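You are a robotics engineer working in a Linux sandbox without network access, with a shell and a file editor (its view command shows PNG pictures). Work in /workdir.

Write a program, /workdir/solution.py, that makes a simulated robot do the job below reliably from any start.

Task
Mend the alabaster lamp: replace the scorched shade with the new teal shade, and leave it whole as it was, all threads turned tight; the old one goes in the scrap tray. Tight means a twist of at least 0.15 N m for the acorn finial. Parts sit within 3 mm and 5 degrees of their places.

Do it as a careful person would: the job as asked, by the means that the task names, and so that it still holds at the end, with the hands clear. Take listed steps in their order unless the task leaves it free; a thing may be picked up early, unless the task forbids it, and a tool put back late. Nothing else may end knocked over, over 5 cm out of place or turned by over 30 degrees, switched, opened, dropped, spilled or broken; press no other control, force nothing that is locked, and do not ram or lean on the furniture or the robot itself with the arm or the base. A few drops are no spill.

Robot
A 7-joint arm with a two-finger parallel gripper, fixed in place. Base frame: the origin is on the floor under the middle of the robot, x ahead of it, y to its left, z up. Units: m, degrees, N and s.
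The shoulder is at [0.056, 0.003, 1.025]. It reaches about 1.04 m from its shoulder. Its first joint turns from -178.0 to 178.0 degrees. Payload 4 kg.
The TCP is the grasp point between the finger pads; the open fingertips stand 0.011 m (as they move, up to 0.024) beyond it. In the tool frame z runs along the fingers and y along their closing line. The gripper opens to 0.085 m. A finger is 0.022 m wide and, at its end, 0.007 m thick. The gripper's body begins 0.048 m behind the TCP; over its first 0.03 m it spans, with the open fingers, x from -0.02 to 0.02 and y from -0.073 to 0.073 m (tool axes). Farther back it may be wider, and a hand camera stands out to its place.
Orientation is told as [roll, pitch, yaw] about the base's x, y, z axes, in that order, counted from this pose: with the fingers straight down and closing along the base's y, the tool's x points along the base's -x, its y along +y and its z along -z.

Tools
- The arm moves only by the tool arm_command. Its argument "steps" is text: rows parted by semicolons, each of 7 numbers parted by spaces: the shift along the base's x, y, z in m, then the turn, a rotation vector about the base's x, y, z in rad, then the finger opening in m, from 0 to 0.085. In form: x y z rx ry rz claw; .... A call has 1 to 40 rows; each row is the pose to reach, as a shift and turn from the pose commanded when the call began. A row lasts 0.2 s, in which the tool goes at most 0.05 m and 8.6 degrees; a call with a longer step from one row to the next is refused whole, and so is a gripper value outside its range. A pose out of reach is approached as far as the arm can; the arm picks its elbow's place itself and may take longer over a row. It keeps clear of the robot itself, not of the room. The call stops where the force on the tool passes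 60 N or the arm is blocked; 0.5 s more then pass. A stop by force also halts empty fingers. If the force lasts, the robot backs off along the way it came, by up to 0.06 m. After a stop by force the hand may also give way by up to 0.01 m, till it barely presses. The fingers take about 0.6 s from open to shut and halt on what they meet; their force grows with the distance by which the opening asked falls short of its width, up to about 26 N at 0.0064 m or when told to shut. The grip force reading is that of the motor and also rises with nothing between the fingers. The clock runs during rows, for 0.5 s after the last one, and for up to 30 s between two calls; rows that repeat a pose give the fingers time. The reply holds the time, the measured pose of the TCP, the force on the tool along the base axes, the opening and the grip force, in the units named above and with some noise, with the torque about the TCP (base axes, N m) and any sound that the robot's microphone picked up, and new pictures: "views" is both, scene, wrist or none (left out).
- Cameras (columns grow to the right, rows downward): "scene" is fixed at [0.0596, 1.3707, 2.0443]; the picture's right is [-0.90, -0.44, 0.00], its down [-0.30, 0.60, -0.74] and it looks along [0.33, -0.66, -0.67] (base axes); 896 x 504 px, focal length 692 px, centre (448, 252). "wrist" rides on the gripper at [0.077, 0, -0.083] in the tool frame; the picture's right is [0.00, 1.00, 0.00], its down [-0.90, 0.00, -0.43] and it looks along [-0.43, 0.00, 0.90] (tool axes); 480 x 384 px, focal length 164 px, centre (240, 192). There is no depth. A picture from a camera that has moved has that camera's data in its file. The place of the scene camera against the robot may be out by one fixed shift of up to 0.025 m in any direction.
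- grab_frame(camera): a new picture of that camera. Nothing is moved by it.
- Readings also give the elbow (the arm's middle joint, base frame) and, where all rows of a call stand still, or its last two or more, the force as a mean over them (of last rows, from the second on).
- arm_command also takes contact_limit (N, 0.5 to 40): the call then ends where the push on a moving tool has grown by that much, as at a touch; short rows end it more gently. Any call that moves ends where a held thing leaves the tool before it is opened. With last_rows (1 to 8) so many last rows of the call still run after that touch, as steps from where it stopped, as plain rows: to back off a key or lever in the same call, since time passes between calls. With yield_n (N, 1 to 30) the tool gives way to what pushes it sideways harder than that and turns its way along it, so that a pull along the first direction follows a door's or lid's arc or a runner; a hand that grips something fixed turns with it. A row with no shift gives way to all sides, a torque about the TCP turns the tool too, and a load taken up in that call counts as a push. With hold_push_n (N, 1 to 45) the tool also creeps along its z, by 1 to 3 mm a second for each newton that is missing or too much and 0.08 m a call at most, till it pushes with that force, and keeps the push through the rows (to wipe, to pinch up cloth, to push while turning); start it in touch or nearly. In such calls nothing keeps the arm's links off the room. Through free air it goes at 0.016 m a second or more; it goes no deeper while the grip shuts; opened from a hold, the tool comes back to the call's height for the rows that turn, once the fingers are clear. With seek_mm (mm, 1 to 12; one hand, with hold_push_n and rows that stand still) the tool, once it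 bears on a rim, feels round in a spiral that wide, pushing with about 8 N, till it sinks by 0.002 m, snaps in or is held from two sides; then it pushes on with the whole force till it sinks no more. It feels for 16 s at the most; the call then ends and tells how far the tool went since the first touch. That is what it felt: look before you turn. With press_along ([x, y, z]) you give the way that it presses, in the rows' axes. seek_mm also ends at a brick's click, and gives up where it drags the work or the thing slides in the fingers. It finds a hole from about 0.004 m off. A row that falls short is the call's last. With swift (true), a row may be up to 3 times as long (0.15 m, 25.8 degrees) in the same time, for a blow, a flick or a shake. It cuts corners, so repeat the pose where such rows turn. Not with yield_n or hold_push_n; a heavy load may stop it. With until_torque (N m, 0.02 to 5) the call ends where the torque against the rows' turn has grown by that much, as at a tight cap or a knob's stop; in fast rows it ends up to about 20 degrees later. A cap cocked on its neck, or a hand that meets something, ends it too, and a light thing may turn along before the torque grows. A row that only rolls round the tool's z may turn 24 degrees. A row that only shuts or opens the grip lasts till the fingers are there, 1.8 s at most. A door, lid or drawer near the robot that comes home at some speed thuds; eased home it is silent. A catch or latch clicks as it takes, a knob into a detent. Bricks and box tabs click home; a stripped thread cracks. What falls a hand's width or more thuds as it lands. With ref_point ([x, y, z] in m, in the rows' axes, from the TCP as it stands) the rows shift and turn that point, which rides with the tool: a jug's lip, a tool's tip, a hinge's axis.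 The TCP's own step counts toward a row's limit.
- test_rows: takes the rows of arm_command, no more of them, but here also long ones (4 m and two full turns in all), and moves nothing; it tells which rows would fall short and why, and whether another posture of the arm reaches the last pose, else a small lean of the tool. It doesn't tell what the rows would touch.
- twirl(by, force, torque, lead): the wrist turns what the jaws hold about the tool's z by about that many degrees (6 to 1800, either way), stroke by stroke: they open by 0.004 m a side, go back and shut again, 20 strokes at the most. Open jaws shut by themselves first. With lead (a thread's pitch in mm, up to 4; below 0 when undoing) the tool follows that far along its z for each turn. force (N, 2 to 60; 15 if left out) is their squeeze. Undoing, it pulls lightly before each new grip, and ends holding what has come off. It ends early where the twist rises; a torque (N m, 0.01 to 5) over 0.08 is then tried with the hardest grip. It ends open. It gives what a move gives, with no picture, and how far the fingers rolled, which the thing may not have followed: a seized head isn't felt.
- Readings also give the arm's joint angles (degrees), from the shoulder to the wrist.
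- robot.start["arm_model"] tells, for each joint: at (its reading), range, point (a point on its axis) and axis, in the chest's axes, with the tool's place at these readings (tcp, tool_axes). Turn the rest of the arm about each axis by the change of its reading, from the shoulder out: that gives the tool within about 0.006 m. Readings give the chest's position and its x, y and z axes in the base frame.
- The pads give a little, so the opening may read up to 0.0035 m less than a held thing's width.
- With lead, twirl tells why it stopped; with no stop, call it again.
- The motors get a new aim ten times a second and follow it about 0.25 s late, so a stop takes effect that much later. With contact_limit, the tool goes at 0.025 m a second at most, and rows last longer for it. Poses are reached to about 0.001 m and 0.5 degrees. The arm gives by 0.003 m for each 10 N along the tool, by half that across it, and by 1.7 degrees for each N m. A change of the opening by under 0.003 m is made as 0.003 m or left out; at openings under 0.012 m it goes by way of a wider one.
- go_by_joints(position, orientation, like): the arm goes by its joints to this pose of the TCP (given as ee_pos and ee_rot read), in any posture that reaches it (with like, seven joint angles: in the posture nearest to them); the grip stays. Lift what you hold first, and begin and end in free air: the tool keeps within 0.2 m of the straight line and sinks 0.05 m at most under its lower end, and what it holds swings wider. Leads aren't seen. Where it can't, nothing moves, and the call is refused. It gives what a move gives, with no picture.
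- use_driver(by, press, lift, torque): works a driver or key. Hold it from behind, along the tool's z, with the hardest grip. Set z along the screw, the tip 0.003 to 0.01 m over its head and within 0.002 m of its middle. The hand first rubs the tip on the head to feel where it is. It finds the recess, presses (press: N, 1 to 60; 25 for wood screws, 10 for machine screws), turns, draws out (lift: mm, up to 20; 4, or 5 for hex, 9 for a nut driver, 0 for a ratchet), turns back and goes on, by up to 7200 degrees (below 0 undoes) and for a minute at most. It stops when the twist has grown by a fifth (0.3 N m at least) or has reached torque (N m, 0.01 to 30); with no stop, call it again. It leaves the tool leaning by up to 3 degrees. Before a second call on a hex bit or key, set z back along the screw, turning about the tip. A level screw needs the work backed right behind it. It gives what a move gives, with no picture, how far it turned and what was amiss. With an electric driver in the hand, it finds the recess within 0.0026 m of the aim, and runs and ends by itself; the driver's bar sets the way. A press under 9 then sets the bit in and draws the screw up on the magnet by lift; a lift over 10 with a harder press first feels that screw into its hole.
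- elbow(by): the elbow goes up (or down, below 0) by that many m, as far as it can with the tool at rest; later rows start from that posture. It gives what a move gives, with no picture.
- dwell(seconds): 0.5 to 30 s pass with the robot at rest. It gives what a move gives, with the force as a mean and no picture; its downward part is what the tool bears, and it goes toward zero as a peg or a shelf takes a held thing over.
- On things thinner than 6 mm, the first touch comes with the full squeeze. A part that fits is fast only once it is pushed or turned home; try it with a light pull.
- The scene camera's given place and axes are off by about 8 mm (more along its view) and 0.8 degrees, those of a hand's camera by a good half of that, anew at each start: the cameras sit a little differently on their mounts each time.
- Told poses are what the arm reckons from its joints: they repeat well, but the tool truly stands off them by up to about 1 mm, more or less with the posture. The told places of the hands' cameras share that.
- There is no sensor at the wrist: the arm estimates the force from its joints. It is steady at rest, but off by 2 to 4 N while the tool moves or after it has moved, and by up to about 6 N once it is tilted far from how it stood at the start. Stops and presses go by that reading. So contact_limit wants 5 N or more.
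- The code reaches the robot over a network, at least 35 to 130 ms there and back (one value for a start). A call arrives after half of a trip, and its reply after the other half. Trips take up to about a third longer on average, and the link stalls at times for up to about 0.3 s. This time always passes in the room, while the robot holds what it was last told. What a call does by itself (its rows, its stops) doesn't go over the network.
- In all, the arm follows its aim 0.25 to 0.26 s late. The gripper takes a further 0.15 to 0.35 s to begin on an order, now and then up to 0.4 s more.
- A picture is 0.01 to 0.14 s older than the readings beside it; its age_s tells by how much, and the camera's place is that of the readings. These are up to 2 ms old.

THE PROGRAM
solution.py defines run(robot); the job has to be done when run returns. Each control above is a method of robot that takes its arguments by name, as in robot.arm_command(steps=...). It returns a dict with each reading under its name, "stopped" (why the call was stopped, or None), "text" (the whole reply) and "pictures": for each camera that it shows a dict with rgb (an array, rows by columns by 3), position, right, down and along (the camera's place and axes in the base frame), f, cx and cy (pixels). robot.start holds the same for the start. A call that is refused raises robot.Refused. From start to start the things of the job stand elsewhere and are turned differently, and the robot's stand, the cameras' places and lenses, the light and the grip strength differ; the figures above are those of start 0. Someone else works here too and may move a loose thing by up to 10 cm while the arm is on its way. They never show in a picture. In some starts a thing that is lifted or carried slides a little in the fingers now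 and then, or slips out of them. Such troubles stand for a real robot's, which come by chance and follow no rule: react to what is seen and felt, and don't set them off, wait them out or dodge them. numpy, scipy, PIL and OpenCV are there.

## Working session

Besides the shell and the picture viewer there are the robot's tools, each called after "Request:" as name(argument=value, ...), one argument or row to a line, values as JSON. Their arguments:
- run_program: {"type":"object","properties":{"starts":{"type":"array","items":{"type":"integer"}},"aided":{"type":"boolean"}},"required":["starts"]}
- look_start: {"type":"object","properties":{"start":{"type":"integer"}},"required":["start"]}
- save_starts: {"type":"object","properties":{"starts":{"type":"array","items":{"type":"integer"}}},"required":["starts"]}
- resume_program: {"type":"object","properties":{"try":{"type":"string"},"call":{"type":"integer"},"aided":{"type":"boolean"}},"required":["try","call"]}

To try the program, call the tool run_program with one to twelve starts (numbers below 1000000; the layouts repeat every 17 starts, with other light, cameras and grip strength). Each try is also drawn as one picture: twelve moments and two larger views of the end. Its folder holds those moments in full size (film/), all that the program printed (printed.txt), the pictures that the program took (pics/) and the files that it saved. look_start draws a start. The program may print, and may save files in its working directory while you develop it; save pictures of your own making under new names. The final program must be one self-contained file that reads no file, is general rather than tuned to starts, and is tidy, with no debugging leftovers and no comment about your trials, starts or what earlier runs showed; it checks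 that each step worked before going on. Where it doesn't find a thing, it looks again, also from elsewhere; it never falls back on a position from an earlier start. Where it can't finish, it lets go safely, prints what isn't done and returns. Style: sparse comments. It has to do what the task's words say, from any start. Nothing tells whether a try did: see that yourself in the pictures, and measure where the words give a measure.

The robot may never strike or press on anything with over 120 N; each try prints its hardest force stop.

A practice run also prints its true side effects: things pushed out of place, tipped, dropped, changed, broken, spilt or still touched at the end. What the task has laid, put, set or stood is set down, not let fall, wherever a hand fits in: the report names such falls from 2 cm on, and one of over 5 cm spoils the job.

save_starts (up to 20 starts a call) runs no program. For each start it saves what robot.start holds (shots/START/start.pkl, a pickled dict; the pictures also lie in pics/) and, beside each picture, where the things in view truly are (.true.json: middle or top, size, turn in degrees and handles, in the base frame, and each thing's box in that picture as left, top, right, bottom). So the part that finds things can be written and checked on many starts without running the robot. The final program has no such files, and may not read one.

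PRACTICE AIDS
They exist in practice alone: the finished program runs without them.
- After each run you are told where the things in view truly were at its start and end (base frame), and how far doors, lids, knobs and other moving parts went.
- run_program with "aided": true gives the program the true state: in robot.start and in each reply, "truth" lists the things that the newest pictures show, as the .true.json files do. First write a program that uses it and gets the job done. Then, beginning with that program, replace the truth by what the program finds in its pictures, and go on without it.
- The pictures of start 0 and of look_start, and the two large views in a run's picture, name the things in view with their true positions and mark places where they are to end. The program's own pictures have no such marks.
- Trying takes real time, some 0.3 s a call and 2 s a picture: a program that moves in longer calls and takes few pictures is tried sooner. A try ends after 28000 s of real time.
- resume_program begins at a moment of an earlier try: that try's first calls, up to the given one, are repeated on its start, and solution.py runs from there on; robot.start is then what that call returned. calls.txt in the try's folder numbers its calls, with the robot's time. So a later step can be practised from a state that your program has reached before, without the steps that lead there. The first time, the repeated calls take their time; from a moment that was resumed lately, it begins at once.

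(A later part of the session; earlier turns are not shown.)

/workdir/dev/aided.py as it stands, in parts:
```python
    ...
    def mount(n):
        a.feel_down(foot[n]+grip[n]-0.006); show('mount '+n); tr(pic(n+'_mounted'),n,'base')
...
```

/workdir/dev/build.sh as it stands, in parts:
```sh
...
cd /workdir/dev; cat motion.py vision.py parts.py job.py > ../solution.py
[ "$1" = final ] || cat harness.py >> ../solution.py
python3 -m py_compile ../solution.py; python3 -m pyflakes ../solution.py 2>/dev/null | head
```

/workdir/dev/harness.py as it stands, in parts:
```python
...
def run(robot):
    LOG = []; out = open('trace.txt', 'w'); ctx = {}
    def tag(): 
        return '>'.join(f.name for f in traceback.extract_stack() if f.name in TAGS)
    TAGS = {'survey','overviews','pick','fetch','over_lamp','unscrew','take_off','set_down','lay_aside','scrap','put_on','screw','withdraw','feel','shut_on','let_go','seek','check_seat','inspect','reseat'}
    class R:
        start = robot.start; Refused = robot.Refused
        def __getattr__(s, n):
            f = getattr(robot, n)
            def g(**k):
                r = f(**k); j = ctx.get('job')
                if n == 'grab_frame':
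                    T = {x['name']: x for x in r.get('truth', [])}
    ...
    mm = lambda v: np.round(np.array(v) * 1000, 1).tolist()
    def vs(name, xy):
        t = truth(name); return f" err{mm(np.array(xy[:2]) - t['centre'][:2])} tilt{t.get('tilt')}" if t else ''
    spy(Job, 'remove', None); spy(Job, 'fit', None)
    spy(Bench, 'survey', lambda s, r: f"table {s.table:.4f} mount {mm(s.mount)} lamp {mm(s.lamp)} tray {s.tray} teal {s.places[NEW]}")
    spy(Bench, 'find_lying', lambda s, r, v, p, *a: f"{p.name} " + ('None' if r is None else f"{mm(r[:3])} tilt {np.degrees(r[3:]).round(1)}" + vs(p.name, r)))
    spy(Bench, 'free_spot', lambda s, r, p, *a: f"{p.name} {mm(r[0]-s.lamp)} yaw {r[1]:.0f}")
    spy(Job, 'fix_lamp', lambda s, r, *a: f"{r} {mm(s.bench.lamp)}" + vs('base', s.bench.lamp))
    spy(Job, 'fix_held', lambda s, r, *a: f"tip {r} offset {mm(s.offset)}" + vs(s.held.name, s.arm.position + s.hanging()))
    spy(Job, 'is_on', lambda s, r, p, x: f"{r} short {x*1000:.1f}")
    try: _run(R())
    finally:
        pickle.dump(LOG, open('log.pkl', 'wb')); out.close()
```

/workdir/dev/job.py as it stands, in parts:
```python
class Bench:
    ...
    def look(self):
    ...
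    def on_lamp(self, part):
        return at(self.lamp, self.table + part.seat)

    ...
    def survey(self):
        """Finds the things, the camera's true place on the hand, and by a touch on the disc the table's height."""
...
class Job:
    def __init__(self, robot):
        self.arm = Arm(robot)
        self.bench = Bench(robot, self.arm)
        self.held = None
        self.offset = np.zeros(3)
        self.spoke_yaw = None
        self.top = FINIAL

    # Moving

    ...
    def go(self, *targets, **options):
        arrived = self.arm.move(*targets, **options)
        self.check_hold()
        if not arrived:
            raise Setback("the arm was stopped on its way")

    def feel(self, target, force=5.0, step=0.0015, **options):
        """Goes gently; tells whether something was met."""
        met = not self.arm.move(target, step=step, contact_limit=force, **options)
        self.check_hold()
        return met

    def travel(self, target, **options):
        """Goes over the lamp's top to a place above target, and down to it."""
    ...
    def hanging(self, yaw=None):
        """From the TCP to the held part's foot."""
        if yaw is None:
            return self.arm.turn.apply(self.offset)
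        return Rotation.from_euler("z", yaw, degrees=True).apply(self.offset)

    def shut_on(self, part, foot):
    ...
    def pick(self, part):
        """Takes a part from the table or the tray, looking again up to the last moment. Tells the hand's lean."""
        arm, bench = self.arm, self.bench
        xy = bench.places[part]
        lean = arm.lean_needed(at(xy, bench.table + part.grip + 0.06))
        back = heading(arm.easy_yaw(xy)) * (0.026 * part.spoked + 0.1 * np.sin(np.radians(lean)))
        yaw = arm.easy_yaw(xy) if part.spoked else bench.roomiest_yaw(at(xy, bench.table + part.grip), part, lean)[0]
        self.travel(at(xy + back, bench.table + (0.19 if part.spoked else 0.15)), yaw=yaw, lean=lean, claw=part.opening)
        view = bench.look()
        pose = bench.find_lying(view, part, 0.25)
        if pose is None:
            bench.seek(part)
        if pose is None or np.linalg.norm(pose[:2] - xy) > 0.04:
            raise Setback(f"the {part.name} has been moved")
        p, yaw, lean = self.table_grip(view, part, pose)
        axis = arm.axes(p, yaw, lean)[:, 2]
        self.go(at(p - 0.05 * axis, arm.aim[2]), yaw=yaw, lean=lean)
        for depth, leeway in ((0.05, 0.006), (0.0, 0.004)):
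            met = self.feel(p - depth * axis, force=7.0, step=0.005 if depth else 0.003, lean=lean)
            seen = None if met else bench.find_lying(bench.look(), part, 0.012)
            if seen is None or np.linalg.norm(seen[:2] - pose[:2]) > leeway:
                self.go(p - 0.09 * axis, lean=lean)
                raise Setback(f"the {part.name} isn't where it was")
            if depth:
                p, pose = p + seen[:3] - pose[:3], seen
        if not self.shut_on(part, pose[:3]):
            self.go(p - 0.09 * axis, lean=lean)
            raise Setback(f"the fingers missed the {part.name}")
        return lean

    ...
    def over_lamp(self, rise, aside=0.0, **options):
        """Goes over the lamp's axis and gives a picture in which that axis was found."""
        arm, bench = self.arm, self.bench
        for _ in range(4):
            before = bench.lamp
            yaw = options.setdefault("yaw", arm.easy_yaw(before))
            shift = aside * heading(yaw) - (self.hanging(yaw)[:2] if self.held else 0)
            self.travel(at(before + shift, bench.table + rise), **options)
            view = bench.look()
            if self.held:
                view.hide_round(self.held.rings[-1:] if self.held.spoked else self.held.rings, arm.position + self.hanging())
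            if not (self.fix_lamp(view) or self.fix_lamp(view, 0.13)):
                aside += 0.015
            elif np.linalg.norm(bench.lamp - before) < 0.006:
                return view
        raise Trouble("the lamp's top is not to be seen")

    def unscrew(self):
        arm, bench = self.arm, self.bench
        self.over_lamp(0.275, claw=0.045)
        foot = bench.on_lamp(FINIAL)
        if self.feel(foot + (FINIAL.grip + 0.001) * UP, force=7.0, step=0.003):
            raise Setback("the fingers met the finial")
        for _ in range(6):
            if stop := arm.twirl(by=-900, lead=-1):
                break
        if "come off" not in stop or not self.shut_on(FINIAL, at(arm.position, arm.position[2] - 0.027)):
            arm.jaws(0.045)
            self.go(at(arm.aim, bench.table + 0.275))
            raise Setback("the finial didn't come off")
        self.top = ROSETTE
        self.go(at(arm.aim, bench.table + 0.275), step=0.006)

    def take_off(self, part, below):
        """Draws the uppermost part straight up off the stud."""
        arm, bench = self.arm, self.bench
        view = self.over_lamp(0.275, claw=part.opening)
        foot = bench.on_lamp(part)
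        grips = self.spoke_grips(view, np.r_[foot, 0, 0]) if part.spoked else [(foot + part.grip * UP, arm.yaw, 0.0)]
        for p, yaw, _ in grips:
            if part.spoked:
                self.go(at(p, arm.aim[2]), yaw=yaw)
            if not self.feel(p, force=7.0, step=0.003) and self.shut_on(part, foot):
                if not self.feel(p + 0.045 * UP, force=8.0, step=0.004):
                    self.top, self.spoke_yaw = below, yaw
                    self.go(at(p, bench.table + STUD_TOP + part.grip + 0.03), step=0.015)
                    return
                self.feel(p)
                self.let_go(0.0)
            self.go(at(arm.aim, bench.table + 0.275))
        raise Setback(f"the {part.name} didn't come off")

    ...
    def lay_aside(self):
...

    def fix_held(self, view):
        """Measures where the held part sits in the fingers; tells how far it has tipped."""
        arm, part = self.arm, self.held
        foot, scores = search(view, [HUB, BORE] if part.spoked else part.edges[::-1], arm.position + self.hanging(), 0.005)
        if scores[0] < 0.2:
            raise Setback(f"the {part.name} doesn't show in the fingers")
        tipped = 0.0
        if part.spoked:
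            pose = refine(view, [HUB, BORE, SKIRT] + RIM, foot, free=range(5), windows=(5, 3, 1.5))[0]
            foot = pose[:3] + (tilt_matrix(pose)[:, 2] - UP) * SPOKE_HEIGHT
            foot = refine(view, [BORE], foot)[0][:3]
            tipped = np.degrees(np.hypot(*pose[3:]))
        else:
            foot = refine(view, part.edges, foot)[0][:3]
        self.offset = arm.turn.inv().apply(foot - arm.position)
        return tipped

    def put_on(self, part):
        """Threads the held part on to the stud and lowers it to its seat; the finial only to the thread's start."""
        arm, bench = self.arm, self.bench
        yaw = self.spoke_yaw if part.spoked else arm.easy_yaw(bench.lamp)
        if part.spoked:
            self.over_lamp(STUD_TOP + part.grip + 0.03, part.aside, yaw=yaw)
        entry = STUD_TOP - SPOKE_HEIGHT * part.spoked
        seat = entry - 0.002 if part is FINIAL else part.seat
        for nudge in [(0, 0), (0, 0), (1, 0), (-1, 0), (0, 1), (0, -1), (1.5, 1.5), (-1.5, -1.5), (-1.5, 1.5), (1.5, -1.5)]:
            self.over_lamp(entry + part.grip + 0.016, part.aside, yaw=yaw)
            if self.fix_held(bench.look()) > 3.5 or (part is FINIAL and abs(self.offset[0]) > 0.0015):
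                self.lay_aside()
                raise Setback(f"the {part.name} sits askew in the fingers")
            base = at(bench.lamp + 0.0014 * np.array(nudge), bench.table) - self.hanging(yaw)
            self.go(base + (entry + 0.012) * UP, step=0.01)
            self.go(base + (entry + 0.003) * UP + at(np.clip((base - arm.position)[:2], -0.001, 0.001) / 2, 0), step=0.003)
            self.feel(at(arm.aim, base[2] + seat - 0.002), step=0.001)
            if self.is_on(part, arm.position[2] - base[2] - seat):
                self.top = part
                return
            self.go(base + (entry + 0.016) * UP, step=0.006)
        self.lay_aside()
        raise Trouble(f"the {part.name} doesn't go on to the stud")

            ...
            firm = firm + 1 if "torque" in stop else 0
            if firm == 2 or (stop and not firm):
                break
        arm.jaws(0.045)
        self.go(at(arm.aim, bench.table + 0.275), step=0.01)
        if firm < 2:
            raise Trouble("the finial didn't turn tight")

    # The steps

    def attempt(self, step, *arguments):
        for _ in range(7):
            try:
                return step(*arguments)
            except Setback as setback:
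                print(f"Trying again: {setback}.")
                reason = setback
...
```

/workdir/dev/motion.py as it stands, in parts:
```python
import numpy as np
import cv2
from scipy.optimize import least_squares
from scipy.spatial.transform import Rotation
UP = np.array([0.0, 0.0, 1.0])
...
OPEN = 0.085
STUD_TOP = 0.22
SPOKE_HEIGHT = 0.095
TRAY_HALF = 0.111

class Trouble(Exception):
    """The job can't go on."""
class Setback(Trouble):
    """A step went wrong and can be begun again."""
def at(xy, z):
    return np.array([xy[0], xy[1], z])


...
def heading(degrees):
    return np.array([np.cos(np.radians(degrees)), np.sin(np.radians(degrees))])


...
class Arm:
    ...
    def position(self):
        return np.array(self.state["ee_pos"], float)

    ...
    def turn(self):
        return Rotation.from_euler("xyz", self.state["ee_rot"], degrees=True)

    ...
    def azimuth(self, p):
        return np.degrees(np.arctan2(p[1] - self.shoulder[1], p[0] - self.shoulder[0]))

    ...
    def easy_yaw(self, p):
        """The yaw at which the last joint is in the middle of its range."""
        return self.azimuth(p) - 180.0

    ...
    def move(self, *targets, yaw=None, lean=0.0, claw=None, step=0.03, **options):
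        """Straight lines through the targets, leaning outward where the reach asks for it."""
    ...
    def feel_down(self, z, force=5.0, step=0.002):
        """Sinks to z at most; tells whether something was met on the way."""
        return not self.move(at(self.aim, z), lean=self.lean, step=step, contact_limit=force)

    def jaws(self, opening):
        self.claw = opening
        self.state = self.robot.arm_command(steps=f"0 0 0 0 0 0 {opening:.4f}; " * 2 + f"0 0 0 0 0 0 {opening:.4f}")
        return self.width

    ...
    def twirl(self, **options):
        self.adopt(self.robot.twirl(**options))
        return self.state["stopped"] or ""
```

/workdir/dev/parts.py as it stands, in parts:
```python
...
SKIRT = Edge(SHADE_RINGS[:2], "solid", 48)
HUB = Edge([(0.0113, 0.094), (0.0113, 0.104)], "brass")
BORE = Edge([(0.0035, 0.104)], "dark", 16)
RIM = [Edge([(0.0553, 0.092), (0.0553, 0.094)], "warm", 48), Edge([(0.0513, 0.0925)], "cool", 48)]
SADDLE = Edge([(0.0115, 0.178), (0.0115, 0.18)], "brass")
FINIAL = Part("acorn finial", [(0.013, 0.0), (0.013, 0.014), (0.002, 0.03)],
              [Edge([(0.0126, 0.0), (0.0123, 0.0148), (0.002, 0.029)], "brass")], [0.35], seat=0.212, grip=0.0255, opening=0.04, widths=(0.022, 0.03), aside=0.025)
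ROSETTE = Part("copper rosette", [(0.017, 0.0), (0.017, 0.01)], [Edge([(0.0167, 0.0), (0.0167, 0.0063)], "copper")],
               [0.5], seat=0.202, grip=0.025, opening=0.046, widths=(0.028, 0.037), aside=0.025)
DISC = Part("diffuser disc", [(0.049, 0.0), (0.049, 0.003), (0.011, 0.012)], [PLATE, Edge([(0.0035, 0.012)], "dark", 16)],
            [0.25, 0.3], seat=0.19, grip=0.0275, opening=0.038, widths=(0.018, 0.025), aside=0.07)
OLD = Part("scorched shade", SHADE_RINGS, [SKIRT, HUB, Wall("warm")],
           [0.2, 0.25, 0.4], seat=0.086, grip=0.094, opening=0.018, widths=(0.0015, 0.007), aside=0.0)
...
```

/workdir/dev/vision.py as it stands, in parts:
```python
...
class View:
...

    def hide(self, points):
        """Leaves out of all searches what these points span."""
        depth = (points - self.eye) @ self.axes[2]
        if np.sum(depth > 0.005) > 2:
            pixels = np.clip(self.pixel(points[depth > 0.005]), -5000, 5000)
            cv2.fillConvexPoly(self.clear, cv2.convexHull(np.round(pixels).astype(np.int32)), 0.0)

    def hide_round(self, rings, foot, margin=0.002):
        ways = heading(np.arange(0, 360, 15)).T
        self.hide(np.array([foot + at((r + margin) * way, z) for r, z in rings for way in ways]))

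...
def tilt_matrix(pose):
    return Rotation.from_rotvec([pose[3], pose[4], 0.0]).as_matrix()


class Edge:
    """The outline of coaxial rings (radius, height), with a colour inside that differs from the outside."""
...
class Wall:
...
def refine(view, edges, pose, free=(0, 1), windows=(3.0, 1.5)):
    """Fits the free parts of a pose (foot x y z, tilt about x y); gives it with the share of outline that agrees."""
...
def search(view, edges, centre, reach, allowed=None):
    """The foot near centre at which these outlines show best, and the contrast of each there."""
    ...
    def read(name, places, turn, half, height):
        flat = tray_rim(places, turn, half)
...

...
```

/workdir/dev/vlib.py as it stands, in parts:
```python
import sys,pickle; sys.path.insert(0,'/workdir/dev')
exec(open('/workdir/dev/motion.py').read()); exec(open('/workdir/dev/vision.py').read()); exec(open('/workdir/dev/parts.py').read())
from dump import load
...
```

```bash
cd /workdir/runs; for d in 013_* 014_* 015_*; do echo "== $d"; ls $d | tr '\n' ' '; echo; for f in $d/printed.txt $d/trace.txt $d/exp.txt; do [ -f $f ] && head -c 900 $f; done; done 2>/dev/null | cut -c1-220 | head -90
```

```text
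== 013_start0
calls.txt film film.png pics printed.txt solution.py 
0 w0.0218 z0.8505 lean14.5: [1s [-2, -2, -59] t0 w21.8] [3s [-3, -3, -58] t0 w21.8] [5s [-3, -2, -59] t0 w21.8] [7s [-2, -2, -59] t0 w21.8] [8s [-3, -1, -58] t2 w21.8] [10s [-3, -2, -59] t0 w21.8] [13s [-3, -2, -59] t0 w
1 w0.0205 z0.8601 lean0.0: [2s [0, 0, -70] t0 w20.5] [4s [5, 5, -68] t6 w20.5] [5s [8, 8, -69] t9 w20.5] [7s [6, 5, -69] t6 w20.5] [10s [0, 1, -70] t0 w20.5]
2 w0.0205 z0.8602 lean0.0: [2s [0, 0, -69] t0 w20.5] [4s [6, 5, -69] t6 w20.5] [6s [8, 9, -68] t9 w20.5] [7s [5, 5, -69] t6 w20.5] [10s [0, 1, -70] t0 w20.5]
3 w0.0205 z0.8601 lean0.0: [2s [-1, 1, -69] t0 w20.5] [4s [5, 6, -68] t6 w20.5] [6s [7, 8, -68] t9 w20.5] [7s [5, 6, -69] t6 w20.5] [10s [0, 1, -69] t0 w20.5]
== 013_start10
calls.txt film film.png pics printed.txt solution.py 
0 w0.0216 z0.8595 lean0.0: [2s [2, 1, -159] t0 w0.0] STOP at [0.5033 0.4432 0.9506] stopped in row 7: the held thing left the tool; the commanded pose is now the measured one None
1 w0.0216 z0.8596 lean0.0: [2s [1, -1, -69] t0 w21.6] [4s [1, -1, -69] t0 w21.6] [6s [1, -1, -68] t0 w21.6] [8s [1, -1, -68] t0 w21.6] [10s [2, -1, -69] t0 w21.6]
2 w0.0216 z0.8596 lean0.0: [2s [1, -1, -68] t0 w21.6] [4s [1, -1, -68] t0 w21.6] [6s [1, 0, -68] t0 w21.6] [8s [1, -2, -69] t0 w21.6] [10s [1, -1, -69] t0 w21.6]
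3 w0.0216 z0.8595 lean0.0: [2s [1, -1, -68] t0 w21.6] [4s [1, -1, -68] t0 w21.6] [6s [1, 0, -69] t0 w21.6] [8s [1, -1, -68] t0 w21.6] [10s [1, 0, -68] t0 w21.6]
== 013_start15
calls.txt film film.png pics printed.txt solution.py 
0 w0.0205 z0.8600 lean0.0: [2s [0, -1, -69] t0 w20.5] [4s [6, 4, -68] t6 w20.5] [6s [8, 6, -68] t8 w20.5] [8s [6, 3, -69] t6 w20.5] [10s [1, 0, -69] t0 w20.5]
1 w0.0205 z0.8599 lean0.0: [2s [0, -1, -69] t0 w20.5] [4s [6, 3, -67] t6 w20.5] [6s [7, 6, -68] t8 w20.5] [8s [6, 4, -68] t6 w20.5] [11s [0, -1, -69] t0 w20.5]
2 w0.0205 z0.8599 lean0.0: [2s [1, 0, -157] t0 w0.0] STOP at [0.6236 0.3804 0.9494] stopped in row 7: the held thing left the tool; the commanded pose is now the measured one None
3 w0.0205 z0.8599 lean0.0: [2s [0, -1, -69] t0 w20.5] [4s [6, 4, -68] t6 w20.5] [6s [8, 6, -68] t8 w20.5] [8s [6, 4, -68] t6 w20.5] [10s [1, -1, -69] t0 w20.5]
== 013_start6
calls.txt film film.png pics printed.txt solution.py 
0 w0.0205 z0.8599 lean0.0: [2s [0, -1, -69] t0 w20.5] [4s [0, -1, -69] t0 w20.5] [6s [0, 0, -69] t0 w20.5] [8s [0, 0, -69] t0 w20.5] [10s [0, -1, -69] t0 w20.5]
1 w0.0205 z0.8599 lean0.0: [2s [0, 0, -69] t0 w20.5] [4s [0, 0, -69] t0 w20.5] [6s [0, 0, -69] t0 w20.5] [8s [0, 0, -68] t0 w20.5] [10s [0, 0, -69] t0 w20.5]
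2 w0.0205 z0.8602 lean0.0: [1s [0, -1, -124] t0 w0.0] STOP at [0.4758 0.3458 0.9164] stopped in row 4: the held thing left the tool; the commanded pose is now the measured one None
3 w0.0205 z0.8600 lean0.0: [2s [0, 0, -69] t0 w20.5] [4s [0, -1, -70] t0 w20.5] [6s [0, 0, -69] t0 w20.5] [8s [0, 0, -69] t0 w20.5] [10s [0, 0, -69] t0 w20.5]
== 014_start10
calls.txt film film.png pics printed.txt solution.py 
0 w0.0216 z0.8420: [[0, 8, -50] t0 w21.6] [[1, 8, -50] t0 w21.6] [[1, 8, -50] t0 w21.6]
1 w0.0216 z0.8420: [[1, 8, -50] t0 w21.2] [[1, 7, -50] t0 w21.2] [[1, 8, -50] t0 w21.2]
2 w0.0216 z0.8420: [[1, 8, -49] t0 w21.6] [[1, 7, -49] t0 w21.6] [[2, 8, -49] t0 w21.6]
3 w0.0216 z0.8420: [[1, 7, -62] t0 w21.6] [[1, 8, -61] t0 w21.6] [[1, 8, -61] t0 w21.6]
4 w0.0216 z0.8420: [[1, 7, -49] t0 w21.2] [[2, 8, -49] t0 w21.2] [[2, 7, -49] t0 w21.2]
5 w0.0216 z0.8420: [[2, 7, -50] t0 w21.6] [[1, 7, -50] t0 w21.6] [[2, 7, -50] t0 w21.6]
6 w0.0216 z0.8420: [[2, 7, -50] t0 w21.2] [[2, 7, -49] t0 w21.2] [[2, 7, -50] t0 w21.2]
7 w0.0216 z0.8420: [[2, 7, -50] t0 w21.6] [[3, 6, -50] t0 w21.6] [[2, 6, -50] t0 w21.6]
== 014_start15
calls.txt film film.png pics printed.txt solution.py 
0 w0.02 z0.8420: [[0, 9, -51] t0 w20.0] [[0, 8, -50] t0 w20.0] [[-1, 8, -56] t1 w20.0]
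1 w0.02 z0.8420: [[-1, 9, -49] t0 w20.0] [[0, 9, -49] t0 w20.0] [[0, 9, -49] t0 w20.0]
2 w0.02 z0.8420: [[0, 9, -50] t0 w20.0] [[0, 8, -50] t0 w20.0] [[-1, 9, -50] t0 w20.0]
3 w0.02 z0.8420: [[-1, 9, -50] t0 w20.0] [[0, 9, -50] t0 w20.0] [[-1, 9, -50] t0 w20.0]
4 w0.02 z0.8420: [[0, 10, -49] t0 w20.0] [[-1, 8, -49] t0 w20.0] [[-1, 9, -50] t0 w20.0]
5 w0.02 z0.8420: [[0, 9, -49] t1 w20.0] [[0, 9, -50] t0 w20.0] [[0, 9, -49] t0 w20.0]
6 w0.02 z0.8420: [[0, 10, -50] t1 w20.0] [[-1, 9, -50] t0 w20.0] [[-1, 9, -50] t0 w20.0]
7 w0.02 z0.8420: [[0, 9, -48] t1 w20.0] [[-1, 9, -50] t0 w20.0] [[-1, 9, -51] t0 w20.0]
== 014_start6
calls.txt film film.png pics printed.txt solution.py 
0 w0.02 z0.8420: [[8, 3, -50] t0 w20.0] [[8, 3, -50] t0 w20.0] [[8, 2, -50] t1 w20.0]
1 w0.02 z0.8420: [[8, 3, -49] t0 w20.0] [[9, 2, -50] t0 w20.0] [[8, 3, -50] t0 w20.0]
2 w0.02 z0.8420: [[8, 2, -50] t0 w20.0] [[8, 2, -50] t0 w20.0] [[8, 3, -51] t0 w20.0]
3 w0.02 z0.8420: [[8, 2, -49] t0 w20.0] [[8, 2, -50] t0 w20.0] [[8, 3, -50] t0 w20.0]
4 w0.02 z0.8420: [[9, 2, -50] t0 w20.0] [[8, 3, -50] t0 w20.0] [[9, 3, -50] t0 w20.0]
5 w0.02 z0.8420: [[9, 2, -50] t0 w20.0] [[8, 2, -49] t0 w20.0] [[8, 3, -50] t0 w20.0]
6 w0.02 z0.8420: [[8, 3, -49] t0 w20.0] [[9, 3, -49] t0 w20.0] [[8, 3, -49] t0 w20.0]
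7 w0.02 z0.8420: [[7, 2, -63] t1 w20.5] [[7, 3, -64] t1 w20.5] [[8, 2, -64] t1 w20.5]
== 015_start10
calls.txt film film.png pics printed.txt solution.py 
0 w0.0036 z0.8340: [[0, 23, -44] t4 w3.6] [[-1, 24, -44] t3 w3.6] [[-1, 24, -43] t3 w3.6]
1 w0.0036 z0.8340: [[-1, 26, -43] t0 w3.6] [[-1, 26, -42] t0 w3.6] [[-1, 26, -42] t0 w3.6]
2 w0.0036 z0.8340: [[-1, 26, -42] t0 w3.6] [[-1, 26, -42] t0 w3.6] [[-1, 26, -42] t0 w3.6]
3 w0.0036 z0.8340: [[-1, 25, -42] t0 w3.6] [[-1, 25, -43] t0 w3.6] [[-1, 25, -42] t0 w3.6]
4 w0.0036 z0.8340: [[-1, 26, -41] t0 w3.6] [[-1, 25, -42] t0 w3.6] [[-1, 26, -41] t0 w3.6]
5 w0.0036 z0.8340: [[-1, 27, -42] t0 w3.6] [[-1, 27, -42] t0 w3.6] [[-1, 26, -42] t0 w3.6]
6 w0.0036 z0.8340: [[-1, 27, -41] t0 w3.6] [[-1, 26, -41] t0 w3.6] [[-1, 27, -42] t0 w3.6]
7 w0.0036 z0.8340: [[-1, 26, -42] t0 w3.6] [[0, 25, -42] t0 w3.6] [[-1, 25, -42] t0 w3.6]
8 w0.0036 z0.8340: [[-1, 26, -41] t0 w3.6] [[-1, 26, -41] t0 w3.6] [[-1, 26, -41] t0 w3.6]
9 w0.0036 z0.8340: [[-1, 26, -42] t0 w3.6] [[0, 26, -42] t0 w3.6] [[-1, 26, -42] t0== 015_start27
calls.txt film film.png pics printed.txt solution.py 
0 w0.0035 z0.8340: [[-1, 26, -42] t0 w3.5] [[-1, 27, -42] t0 w3.5] [[-1, 26, -43] t0 w3.5]
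1 w0.0035 z0.8340: [[-1, 26, -42] t0 w3.5] [[0, 26, -42] t0 w3.5] [[-1, 26, -42] t0 w3.5]
2 w0.0035 z0.8340: [[-1, 26, -41] t0 w3.5] [[-1, 26, -42] t0 w3.5] [[-1, 26, -42] t0 w3.5]
3 w0.0035 z0.8340: [[-1, 26, -42] t0 w3.5] [[-1, 25, -42] t0 w3.5] [[-1, 26, -42] t0 w3.5]
4 w0.0035 z0.8340: [[-1, 26, -42] t0 w3.5] [[-1, 26, -42] t0 w3.5] [[-1, 26, -42] t0 w3.5]
5 w0.0035 z0.8340: [[-1, 26, -42] t0 w3.5] [[-1, 26, -42] t0 w3.5] [[-1, 26, -42] t0 w3.5]
6 w0.0035 z0.8340: [[0, 25, -41] t0 w3.2] [[0, 26, -41] t0 w3.2] [[-1, 25, -41] t0 w3.2]
7 w0.0035 z0.8340: [[-1, 26, -42] t0 w3.5] [[0, 26, -42] t0 w3.5] [[-1, 26, -42] t0 w3.5]
8 w0.0035 z0.8340: [[-1, 25, -41] t0 w3.5] [[-1, 25, -42] t0 w3.5] [[-1, 26, -42] t0 w3.5]
9 w0.0035 z0.8340: [[0, 26, -41] t0 w3.5] [[-1, 25, -41] t0 w3.5] [[-1, 26, -42] t0 w== 015_start6
calls.txt film film.png pics printed.txt solution.py 
0 w0.0035 z0.8340: [[24, 8, -42] t0 w3.5] [[25, 7, -42] t0 w3.5] [[24, 8, -42] t0 w3.5]
1 w0.0035 z0.8340: [[25, 8, -41] t0 w3.5] [[25, 8, -42] t0 w3.3] [[25, 8, -42] t0 w3.3]
2 w0.0035 z0.8340: [[24, 7, -42] t0 w3.5] [[24, 8, -42] t0 w3.5] [[24, 7, -43] t0 w3.5]
3 w0.0033 z0.8340: [[24, 8, -41] t0 w3.3] [[25, 7, -42] t0 w3.3] [[22, 7, -42] t4 w3.3]
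4 w0.0035 z0.8340: [[25, 8, -42] t0 w3.5] [[25, 8, -42] t0 w3.5] [[24, 8, -42] t0 w3.5]
5 w0.0035 z0.8340: [[21, 7, -129] t0 w0.0] STOP at 0.9212 stopped in row 7: the held thing left th None
6 w0.0035 z0.8340: [[25, 8, -42] t0 w3.5] [[25, 8, -42] t0 w3.5] [[25, 8, -42] t0 w3.5]
7 w0.0035 z0.8340: [[24, 8, -42] t0 w3.5] [[24, 8, -42] t0 w3.5] [[24, 8, -41] t0 w3.5]
8 w0.0035 z0.8340: [[25, 8, -42] t0 w3.5] [[25, 8, -41] t0 w3.5] [[25, 8, -42] t0 w3.5]
9 w0.0035 z0.8340: [[25, 8, -42] t0 w3.3] [[25, 7, -42] t0 w3.3] [[24, 7, -41] t0 w3.3]
```

```bash
cd /workdir/dev; python3 - <<'E'
p=open('parts.py').read()
p=p.replace('Edge([(0.0126, 0.0), (0.0123, 0.0148), (0.002, 0.029)], "brass")','Edge([(0.011, 0.0), (0.0125, 0.015), (0.002, 0.0285)], "brass")')
p=p.replace('HUB = Edge([(0.0113, 0.094), (0.0113, 0.104)], "brass")\nBORE = Edge([(0.0035, 0.104)], "dark", 16)\n','HUB = Edge([(0.0113, 0.094), (0.0113, 0.104)], "brass")\n')
open('parts.py','w').write(p)
m=open('motion.py').read()
m=m.replace('STUD_TOP = 0.22\n','STUD_TOP = 0.22\nTHREAD = 6 * 360\n')
open('motion.py','w').write(m)
v=open('vision.py').read()
v=v.replace('''    def hide(self, points):
        """Leaves out of all searches what these points span."""''','''    def hide(self, points, clear=0.0):
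        """Leaves out of all searches what these points span, or takes it in again."""''').replace('np.int32)), 0.0)','np.int32)), clear)')
v=v.replace('''margin=0.002):
        ways = heading(np.arange(0, 360, 15)).T
        self.hide(np.array([foot + at((r + margin) * way, z) for r, z in rings for way in ways]))''','''margin=0.002, clear=0.0):
        ways = heading(np.arange(0, 360, 15)).T
        self.hide(np.array([foot + at((r + margin) * way, z) for r, z in rings for way in ways]), clear)''')
open('vision.py','w').write(v)
j=open('job.py').read()
a=j.index('    def unscrew(self):'); b=j.index('    def take_off(')
j=j[:a]+'''    def comes_up(self):
        """Pulls lightly on the gripped finial, and eases off again if the thread holds it."""
        arm = self.arm
        start = arm.aim
        if arm.move(start + 0.008 * UP, step=0.001, contact_limit=7):
            return True
        arm.move(start, step=0.002)
        return False

    def unscrew(self):
        """Undoes the finial; the thread ends in a stop, so its last turn goes in small steps."""
        arm, bench = self.arm, self.bench
        self.over_lamp(0.275, claw=0.045)
        foot = bench.on_lamp(FINIAL) + 0.001 * (1 - self.screwed / THREAD) * 6 * UP
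        if self.feel(foot + (FINIAL.grip + 0.001) * UP, force=7.0, step=0.003):
            raise Setback("the fingers met the finial")
        loosen = self.screwed >= THREAD
        for _ in range(12):
            limit = {} if loosen else {"torque": 0.1}
            stop = arm.twirl(by=-25 if loosen else -float(np.clip(self.screwed + 40, 60, 900)), lead=-1, force=30, **limit)
            self.screwed, loosen = self.screwed + arm.state["fingers rolled"], False
            if (stop or self.screwed < 0) and self.shut_on(FINIAL, arm.position - 0.027 * UP) and ("come off" in stop or self.comes_up()):
                self.top, self.screwed = ROSETTE, 0.0
                self.go(at(arm.aim, bench.table + 0.275), step=0.006)
                return
            self.held = None
        arm.jaws(0.045)
        self.go(at(arm.aim, bench.table + 0.275))
        raise Setback("the finial didn't come off")

'''+j[b:]
a=j.index('    def fix_held(self'); b=j.index('    # The steps')
j=j[:a]+'''    def fix_held(self, view):
        """Measures where the held part sits in the fingers; tells whether it still sits as it was taken."""
        arm, part = self.arm, self.held
        taken = arm.position + self.hanging()
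        if part.spoked:
            view.hide_round(HUB.rings, taken, 0.008, clear=1.0)
        edges = [HUB] if part.spoked else part.edges
        foot, scores = search(view, edges, taken, 0.004)
        tilt = 0.0
        if part.spoked:
            pose = refine(view, [HUB, SKIRT] + RIM, foot, free=range(5), windows=(5, 3, 1.5))[0]
            foot, tilt = pose[:3] + (tilt_matrix(pose)[:, 2] - UP) * SPOKE_HEIGHT, np.degrees(np.hypot(*pose[3:]))
        foot = refine(view, edges, foot)[0][:3]
        shift = arm.turn.inv().apply(foot - taken)
        self.offset = self.offset + shift
        return scores[0] > 0.15 and tilt < 3.5 and (part.spoked or abs(shift[0]) < 0.002)

    def put_on(self, part):
        """Threads the held part on to the stud and lowers it to its seat; the finial only into the thread's start."""
        arm, bench = self.arm, self.bench
        yaw = self.spoke_yaw if part.spoked else arm.easy_yaw(bench.lamp)
        if part.spoked:
            self.over_lamp(STUD_TOP + part.grip + 0.03, part.aside, yaw=yaw)
        entry = STUD_TOP - SPOKE_HEIGHT * part.spoked
        seat = entry - 0.002 if part is FINIAL else part.seat
        for nudge in [(0, 0), (0, 0), (1, 0), (-1, 0), (0, 1), (0, -1), (1.5, 1.5), (-1.5, -1.5), (-1.5, 1.5), (1.5, -1.5)]:
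            self.over_lamp(entry + part.grip + 0.016, part.aside, yaw=yaw)
            if not self.fix_held(bench.look()):
                self.lay_aside()
                raise Setback(f"the {part.name} has shifted in the fingers")
            base = at(bench.lamp + 0.0014 * np.array(nudge), bench.table) - self.hanging(yaw)
            self.go(base + (entry + 0.012) * UP, step=0.01)
            self.go(base + (entry + 0.003) * UP + at(np.clip((base - arm.position)[:2], -0.001, 0.001) / 2, 0), step=0.003)
            self.feel(at(arm.aim, base[2] + seat - 0.002), step=0.001)
            if self.is_on(part, arm.position[2] - base[2] - seat):
                self.top = part
                return
            self.go(at(arm.aim, base[2] + entry + 0.016), step=0.006)
        self.lay_aside()
        raise Setback(f"the {part.name} doesn't go on to the stud")

    def is_on(self, part, short):
        """Whether the part went down to its seat; the finial must also take the thread in a first part turn."""
        arm = self.arm
        if part is not FINIAL or short > 0.0012:
            return part is not FINIAL and short < 0.003
        start = arm.yaw
        arm.move(arm.aim - 0.0003 * UP, yaw=start - 140, until_torque=0.15)
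        self.screwed = start - arm.yaw
        return self.screwed > 90 and not self.comes_up()

    def screw(self):
        arm, bench = self.arm, self.bench
        self.held, firm = None, 0
        for _ in range(8):
            stop = arm.twirl(by=900, lead=1, force=30, torque=TIGHT)
            self.screwed += arm.state["fingers rolled"]
            firm = firm + 1 if "torque" in stop else 0
            if firm == 2 or (stop and not firm):
                break
        arm.jaws(0.045)
        self.go(at(arm.aim, bench.table + 0.275), step=0.01)
        if firm < 2 or self.screwed < THREAD - 180:
            raise Trouble("the finial didn't turn down tight")

'''+j[b:]
j=j.replace("        self.top = FINIAL\n","        self.top = FINIAL\n        self.screwed = THREAD\n")
j=j.replace('''            if depth:
                p, pose = p + seen[:3] - pose[:3], seen
''','''            p, pose = p + seen[:3] - pose[:3], seen
''')
j=j.replace('''        if self.held:
            arm.feel_down(bench.table + self.held.grip - 0.01, step=0.003)
            arm.jaws(self.held.opening)
''','''        if self.held:
            with suppress(Trouble):
                self.lay_aside()
        if self.held:
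            arm.feel_down(bench.table + self.held.grip - 0.01, step=0.003)
            arm.jaws(self.held.opening)
''')
open('job.py','w').write(j)
m=open('motion.py').read()
m=m.replace('import numpy as np\nimport cv2\n','from contextlib import suppress\n\nimport cv2\nimport numpy as np\n').replace('THREAD = 6 * 360\n','THREAD = 6 * 360\nTIGHT = 0.22\n')
open('motion.py','w').write(m)
h=open('harness.py').read()
h=h.replace('f"tip {r} offset','f"{r} offset').replace("'reseat'}","'comes_up','is_on','stand_up','locate'}")
open('harness.py','w').write(h)
E
cat > expE.py <<'E'


def run(robot):
    job = Job(robot); bench, arm = job.bench, job.arm
    bench.survey()
    log = open('exp.txt', 'w')
    rng = np.random.default_rng(int(abs(bench.mount[0]) * 1e7))
    for part, below in ((FINIAL, ROSETTE), (ROSETTE, DISC), (DISC, OLD), (OLD, None)):
        job.unscrew() if part is FINIAL else job.take_off(part, below)
        kind = rng.choice(['axis', 'off3', 'off7', 'high', 'low7'])
        way = heading(arm.azimuth(bench.lamp) + 180 + (-45, 45, 0, 90)[[FINIAL, ROSETTE, DISC, OLD].index(part)])
        off = {'axis': 0, 'off3': 0.03, 'off7': 0.07}.get(kind, 0.15 + part.radius / 2)
        job.go(arm.aim + at(off * way, 0))
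        if kind == 'low7':
            job.go(at(arm.aim, bench.table + part.grip + 0.07))
        start = arm.position + job.hanging()
        arm.claw = arm.width + 0.012
        arm.move(arm.aim + (at(0.03 * way, 0) if kind[:3] == 'off' else 0.03 * UP), step=0.01)
        job.held = None
        robot.dwell(seconds=3)
        job.travel(at(start, bench.table + 0.3), claw=OPEN)
        t = [x for x in robot.grab_frame(camera='wrist')['truth'] + robot.grab_frame(camera='scene')['truth'] if part.name in x['name'] and 'centre' in x]
        if t:
            c = np.array(t[0]['centre'])
            print(part.name, kind, 'ran', round(np.linalg.norm(c[:2] - start[:2]), 3), 'from lamp', round(np.linalg.norm(c[:2] - bench.lamp), 3), 'z', round(c[2] - 0.74, 3), 'tilt', t[0]['tilt'], file=log, flush=True)
            if c[2] > 0.85: break
        else:
            print(part.name, kind, 'unseen', file=log, flush=True)
E
cat motion.py vision.py parts.py job.py expE.py harness.py > ../solution.py; python3 -m py_compile ../solution.py
```

```text
(no output)
```

Request:
run_program(
  starts=[1,3,5,7,8,9,11,12,14,16],
  aided=true,
)

```text
start 1: the program ran to its end; ended at 338 s after 71 calls; force stops 0; side effects: mend old shade was dropped, not set down; picture: runs/022_start1/film.png
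truly, at the start (base frame, m): new teal shade middle [0.515, 0.488, 0.792], turned -60.0 degrees; diffuser disc middle [0.57, 0.2, 0.936], turned -90.0 degrees; copper rosette middle [0.57, 0.2, 0.947], turned -90.0 degrees; acorn finial middle [0.57, 0.2, 0.967], turned -90.0 degrees; scorched shade middle [0.57, 0.201, 0.878], turned -90.0 degrees; scrap tray top [0.55, -0.12, 0.743], turned -90.0 degrees; pygmy bulb middle [0.57, 0.2, 0.859], turned -90.0 degrees
truly, at the end (base frame, m): new teal shade middle [0.515, 0.488, 0.792], turned -60.0 degrees; diffuser disc middle [0.406, 0.136, 0.746], turned -91.0 degrees; copper rosette middle [0.511, 0.053, 0.745], turned -92.0 degrees; acorn finial middle [0.537, 0.271, 0.751], turned -26.0 degrees; scorched shade middle [0.592, 0.199, 0.805], turned -12.0 degrees; scrap tray top [0.55, -0.12, 0.743], turned -90.0 degrees; pygmy bulb middle [0.57, 0.2, 0.859], turned -90.0 degrees; alabaster lamp base middle [0.57, 0.2, 0.85], turned -90.0 degrees; leaflet middle [0.805, 0.378, 0.873], turned -84.0 degrees; scrap tray middle [0.55, -0.12, 0.755], turned -90.0 degrees

start 3: the program ran to its end; ended at 344 s after 69 calls; force stops 0; side effects: mend finial on the floor; mend old shade was dropped, not set down; picture: runs/022_start3/film.png
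truly, at the start (base frame, m): new teal shade middle [0.623, 0.249, 0.792], turned -42.0 degrees; diffuser disc middle [0.62, 0.0, 0.936], turned -90.0 degrees; copper rosette middle [0.62, 0.0, 0.947], turned -90.0 degrees; acorn finial middle [0.62, 0.0, 0.967], turned -90.0 degrees; scorched shade middle [0.62, 0.001, 0.878], turned -90.0 degrees; scrap tray top [0.6, -0.32, 0.743], turned -90.0 degrees; pygmy bulb middle [0.62, 0.0, 0.859], turned -90.0 degrees
truly, at the end (base frame, m): new teal shade middle [0.623, 0.249, 0.792], turned -42.0 degrees; diffuser disc middle [0.445, 0.0, 0.746], turned -90.0 degrees; copper rosette middle [0.506, -0.065, 0.745], turned -42.0 degrees; scorched shade middle [0.615, -0.166, 0.813], turned -90.0 degrees; scrap tray top [0.6, -0.32, 0.743], turned -90.0 degrees; pygmy bulb middle [0.62, 0.0, 0.859], turned -90.0 degrees; scrap tray middle [0.6, -0.32, 0.755], turned -90.0 degrees; alabaster lamp base middle [0.62, 0.0, 0.85], turned -90.0 degrees

start 5: the program ran to its end; ended at 302 s after 45 calls; force stops 0; side effects: none; picture: runs/022_start5/film.png
truly, at the start (base frame, m): new teal shade middle [0.627, 0.257, 0.792], turned -14.0 degrees; diffuser disc middle [0.57, 0.05, 0.936], turned -90.0 degrees; copper rosette middle [0.57, 0.05, 0.947], turned -90.0 degrees; acorn finial middle [0.57, 0.05, 0.967], turned -90.0 degrees; scorched shade middle [0.57, 0.051, 0.878], turned -90.0 degrees; scrap tray top [0.55, -0.27, 0.743], turned -90.0 degrees; scrap tray middle [0.55, -0.27, 0.755], turned -90.0 degrees
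truly, at the end (base frame, m): new teal shade middle [0.627, 0.257, 0.792], turned -14.0 degrees; diffuser disc middle [0.57, 0.05, 0.936], turned -78.0 degrees; copper rosette middle [0.57, 0.05, 0.947], turned -96.0 degrees; acorn finial middle [0.448, 0.15, 0.755], turned -60.0 degrees; scorched shade middle [0.57, 0.051, 0.878], turned -78.0 degrees; scrap tray top [0.55, -0.27, 0.743], turned -90.0 degrees; pygmy bulb middle [0.57, 0.05, 0.859], turned -78.0 degrees; alabaster lamp base middle [0.57, 0.05, 0.85], turned -78.0 degrees; scrap tray middle [0.55, -0.27, 0.755], turned -90.0 degrees; leaflet middle [0.908, 0.239, 0.873], turned -90.0 degrees

start 7: the program ran to its end; ended at 340 s after 68 calls; force stops 0; side effects: mend old shade was dropped, not set down; picture: runs/022_start7/film.png
truly, at the start (base frame, m): new teal shade middle [0.629, 0.245, 0.792], turned 80.0 degrees; diffuser disc middle [0.67, 0.0, 0.936], turned -90.0 degrees; copper rosette middle [0.67, 0.0, 0.947], turned -90.0 degrees; acorn finial middle [0.67, 0.0, 0.967], turned -90.0 degrees; scorched shade middle [0.67, 0.001, 0.878], turned -90.0 degrees; scrap tray top [0.65, -0.32, 0.743], turned -90.0 degrees
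truly, at the end (base frame, m): new teal shade middle [0.629, 0.245, 0.792], turned 80.0 degrees; diffuser disc middle [0.493, 0.001, 0.746], turned -90.0 degrees; copper rosette middle [0.558, -0.159, 0.756], turned -101.0 degrees; acorn finial middle [0.561, 0.11, 0.755], turned -53.0 degrees; scorched shade middle [0.659, -0.167, 0.813], turned -91.0 degrees; scrap tray top [0.65, -0.321, 0.743], turned -90.0 degrees; pygmy bulb middle [0.67, 0.0, 0.859], turned -90.0 degrees; scrap tray middle [0.65, -0.321, 0.755], turned -90.0 degrees; alabaster lamp base middle [0.67, 0.0, 0.85], turned -90.0 degrees

start 8: the program ran to its end; ended at 327 s after 57 calls; force stops 0; side effects: mend finial on the floor; picture: runs/022_start8/film.png
truly, at the start (base frame, m): new teal shade middle [0.559, 0.483, 0.792], turned 37.0 degrees; diffuser disc middle [0.62, 0.15, 0.936], turned -90.0 degrees; copper rosette middle [0.62, 0.15, 0.947], turned -90.0 degrees; acorn finial middle [0.62, 0.15, 0.967], turned -90.0 degrees; scorched shade middle [0.62, 0.151, 0.878], turned -90.0 degrees; scrap tray top [0.6, -0.17, 0.743], turned -90.0 degrees; pygmy bulb middle [0.62, 0.15, 0.859], turned -90.0 degrees
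truly, at the end (base frame, m): new teal shade middle [0.559, 0.483, 0.792], turned 37.0 degrees; diffuser disc middle [0.62, 0.15, 0.936], turned -83.0 degrees; copper rosette middle [0.54, 0.014, 0.745], turned -69.0 degrees; scorched shade middle [0.621, 0.15, 0.878], turned -84.0 degrees; scrap tray top [0.6, -0.17, 0.743], turned -90.0 degrees; pygmy bulb middle [0.62, 0.15, 0.859], turned -83.0 degrees; alabaster lamp base middle [0.62, 0.15, 0.85], turned -83.0 degrees; leaflet middle [0.875, 0.347, 0.873], turned -86.0 degrees; scrap tray middle [0.6, -0.17, 0.755], turned -90.0 degrees

start 9: the program ran to its end; ended at 275 s after 33 calls; force stops 0; side effects: none; picture: runs/022_start9/film.png
truly, at the start (base frame, m): new teal shade middle [0.531, 0.414, 0.792], turned -149.0 degrees; diffuser disc middle [0.52, 0.15, 0.936], turned -90.0 degrees; copper rosette middle [0.52, 0.15, 0.947], turned -90.0 degrees; acorn finial middle [0.52, 0.15, 0.967], turned -90.0 degrees; scorched shade middle [0.52, 0.151, 0.878], turned -90.0 degrees; scrap tray top [0.5, -0.17, 0.743], turned -90.0 degrees; pygmy bulb middle [0.52, 0.15, 0.859], turned -90.0 degrees; alabaster lamp base middle [0.52, 0.15, 0.85], turned -90.0 degrees
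truly, at the end (base frame, m): new teal shade middle [0.531, 0.414, 0.792], turned -149.0 degrees; diffuser disc middle [0.52, 0.15, 0.938], turned -90.0 degrees; copper rosette middle [0.52, 0.15, 0.949], turned -91.0 degrees; acorn finial middle [0.479, 0.173, 0.942], turned -37.0 degrees; scorched shade middle [0.52, 0.151, 0.878], turned -90.0 degrees; scrap tray top [0.5, -0.17, 0.743], turned -90.0 degrees; pygmy bulb middle [0.52, 0.15, 0.859], turned -90.0 degrees; alabaster lamp base middle [0.52, 0.15, 0.85], turned -90.0 degrees; scrap tray middle [0.5, -0.17, 0.755], turned -90.0 degrees

start 11: the program ran to its end; ended at 282 s after 44 calls; force stops 0; side effects: mend finial on the floor; picture: runs/022_start11/film.png
truly, at the start (base frame, m): new teal shade middle [0.61, 0.438, 0.792], turned -8.0 degrees; diffuser disc middle [0.57, 0.05, 0.936], turned -90.0 degrees; copper rosette middle [0.57, 0.05, 0.947], turned -90.0 degrees; acorn finial middle [0.57, 0.05, 0.967], turned -90.0 degrees; scorched shade middle [0.57, 0.051, 0.878], turned -90.0 degrees; scrap tray top [0.55, -0.27, 0.743], turned -90.0 degrees
truly, at the end (base frame, m): new teal shade middle [0.61, 0.438, 0.792], turned -8.0 degrees; diffuser disc middle [0.57, 0.05, 0.936], turned -90.0 degrees; copper rosette middle [0.57, 0.05, 0.947], turned -94.0 degrees; scorched shade middle [0.57, 0.052, 0.878], turned -90.0 degrees; scrap tray top [0.55, -0.27, 0.743], turned -90.0 degrees; alabaster lamp base middle [0.57, 0.05, 0.85], turned -90.0 degrees; scrap tray middle [0.55, -0.27, 0.755], turned -90.0 degrees; leaflet middle [0.864, 0.311, 0.873], turned -97.0 degrees

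start 12: the program ran to its end; ended at 275 s after 32 calls; force stops 0; side effects: none; picture: runs/022_start12/film.png
truly, at the start (base frame, m): new teal shade middle [0.549, 0.412, 0.792], turned -178.0 degrees; diffuser disc middle [0.57, 0.05, 0.936], turned -90.0 degrees; copper rosette middle [0.57, 0.05, 0.947], turned -90.0 degrees; acorn finial middle [0.57, 0.05, 0.967], turned -90.0 degrees; scorched shade middle [0.57, 0.051, 0.878], turned -90.0 degrees; scrap tray top [0.55, -0.27, 0.743], turned -90.0 degrees; scrap tray middle [0.55, -0.27, 0.755], turned -90.0 degrees
truly, at the end (base frame, m): new teal shade middle [0.549, 0.412, 0.792], turned -178.0 degrees; diffuser disc middle [0.57, 0.05, 0.936], turned -90.0 degrees; copper rosette middle [0.57, 0.05, 0.947], turned -90.0 degrees; acorn finial middle [0.57, 0.05, 0.973], turned -45.0 degrees; scorched shade middle [0.57, 0.051, 0.878], turned -90.0 degrees; scrap tray top [0.55, -0.27, 0.743], turned -90.0 degrees; alabaster lamp base middle [0.57, 0.05, 0.85], turned -90.0 degrees; scrap tray middle [0.55, -0.27, 0.755], turned -90.0 degrees

start 14: the program ran to its end; ended at 309 s after 55 calls; force stops 0; side effects: none; picture: runs/022_start14/film.png
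truly, at the start (base frame, m): new teal shade middle [0.574, 0.445, 0.792], turned 77.0 degrees; diffuser disc middle [0.57, 0.15, 0.936], turned -90.0 degrees; copper rosette middle [0.57, 0.15, 0.947], turned -90.0 degrees; acorn finial middle [0.57, 0.15, 0.967], turned -90.0 degrees; scorched shade middle [0.57, 0.151, 0.878], turned -90.0 degrees; scrap tray top [0.55, -0.17, 0.743], turned -90.0 degrees; pygmy bulb middle [0.57, 0.15, 0.859], turned -90.0 degrees
truly, at the end (base frame, m): new teal shade middle [0.574, 0.445, 0.792], turned 77.0 degrees; diffuser disc middle [0.57, 0.149, 0.936], turned -90.0 degrees; copper rosette middle [0.592, -0.025, 0.756], turned 60.0 degrees; acorn finial middle [0.359, 0.208, 0.751], turned 167.0 degrees; scorched shade middle [0.571, 0.15, 0.878], turned -90.0 degrees; scrap tray top [0.55, -0.17, 0.743], turned -90.0 degrees; pygmy bulb middle [0.57, 0.15, 0.859], turned -90.0 degrees; alabaster lamp base middle [0.57, 0.15, 0.85], turned -90.0 degrees; scrap tray middle [0.55, -0.17, 0.755], turned -90.0 degrees

start 16: the program ran to its end; ended at 283 s after 44 calls; force stops 0; side effects: none; picture: runs/022_start16/film.png
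truly, at the start (base frame, m): new teal shade middle [0.586, 0.328, 0.792], turned -117.0 degrees; diffuser disc middle [0.57, 0.05, 0.936], turned -90.0 degrees; copper rosette middle [0.57, 0.05, 0.947], turned -90.0 degrees; acorn finial middle [0.57, 0.05, 0.967], turned -90.0 degrees; scorched shade middle [0.57, 0.051, 0.878], turned -90.0 degrees; scrap tray top [0.55, -0.27, 0.743], turned -90.0 degrees; pygmy bulb middle [0.57, 0.05, 0.859], turned -90.0 degrees; alabaster lamp base middle [0.57, 0.05, 0.85], turned -90.0 degrees; scrap tray middle [0.55, -0.27, 0.755], turned -90.0 degrees
truly, at the end (base frame, m): new teal shade middle [0.586, 0.328, 0.792], turned -117.0 degrees; diffuser disc middle [0.57, 0.05, 0.938], turned -89.0 degrees; copper rosette middle [0.545, 0.018, 0.933], turned -84.0 degrees; acorn finial middle [0.612, 0.143, 0.755], turned -36.0 degrees; scorched shade middle [0.57, 0.051, 0.878], turned -90.0 degrees; scrap tray top [0.55, -0.27, 0.743], turned -90.0 degrees; pygmy bulb middle [0.57, 0.05, 0.859], turned -90.0 degrees; alabaster lamp base middle [0.57, 0.05, 0.85], turned -90.0 degrees; scrap tray middle [0.55, -0.27, 0.755], turned -90.0 degrees
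```

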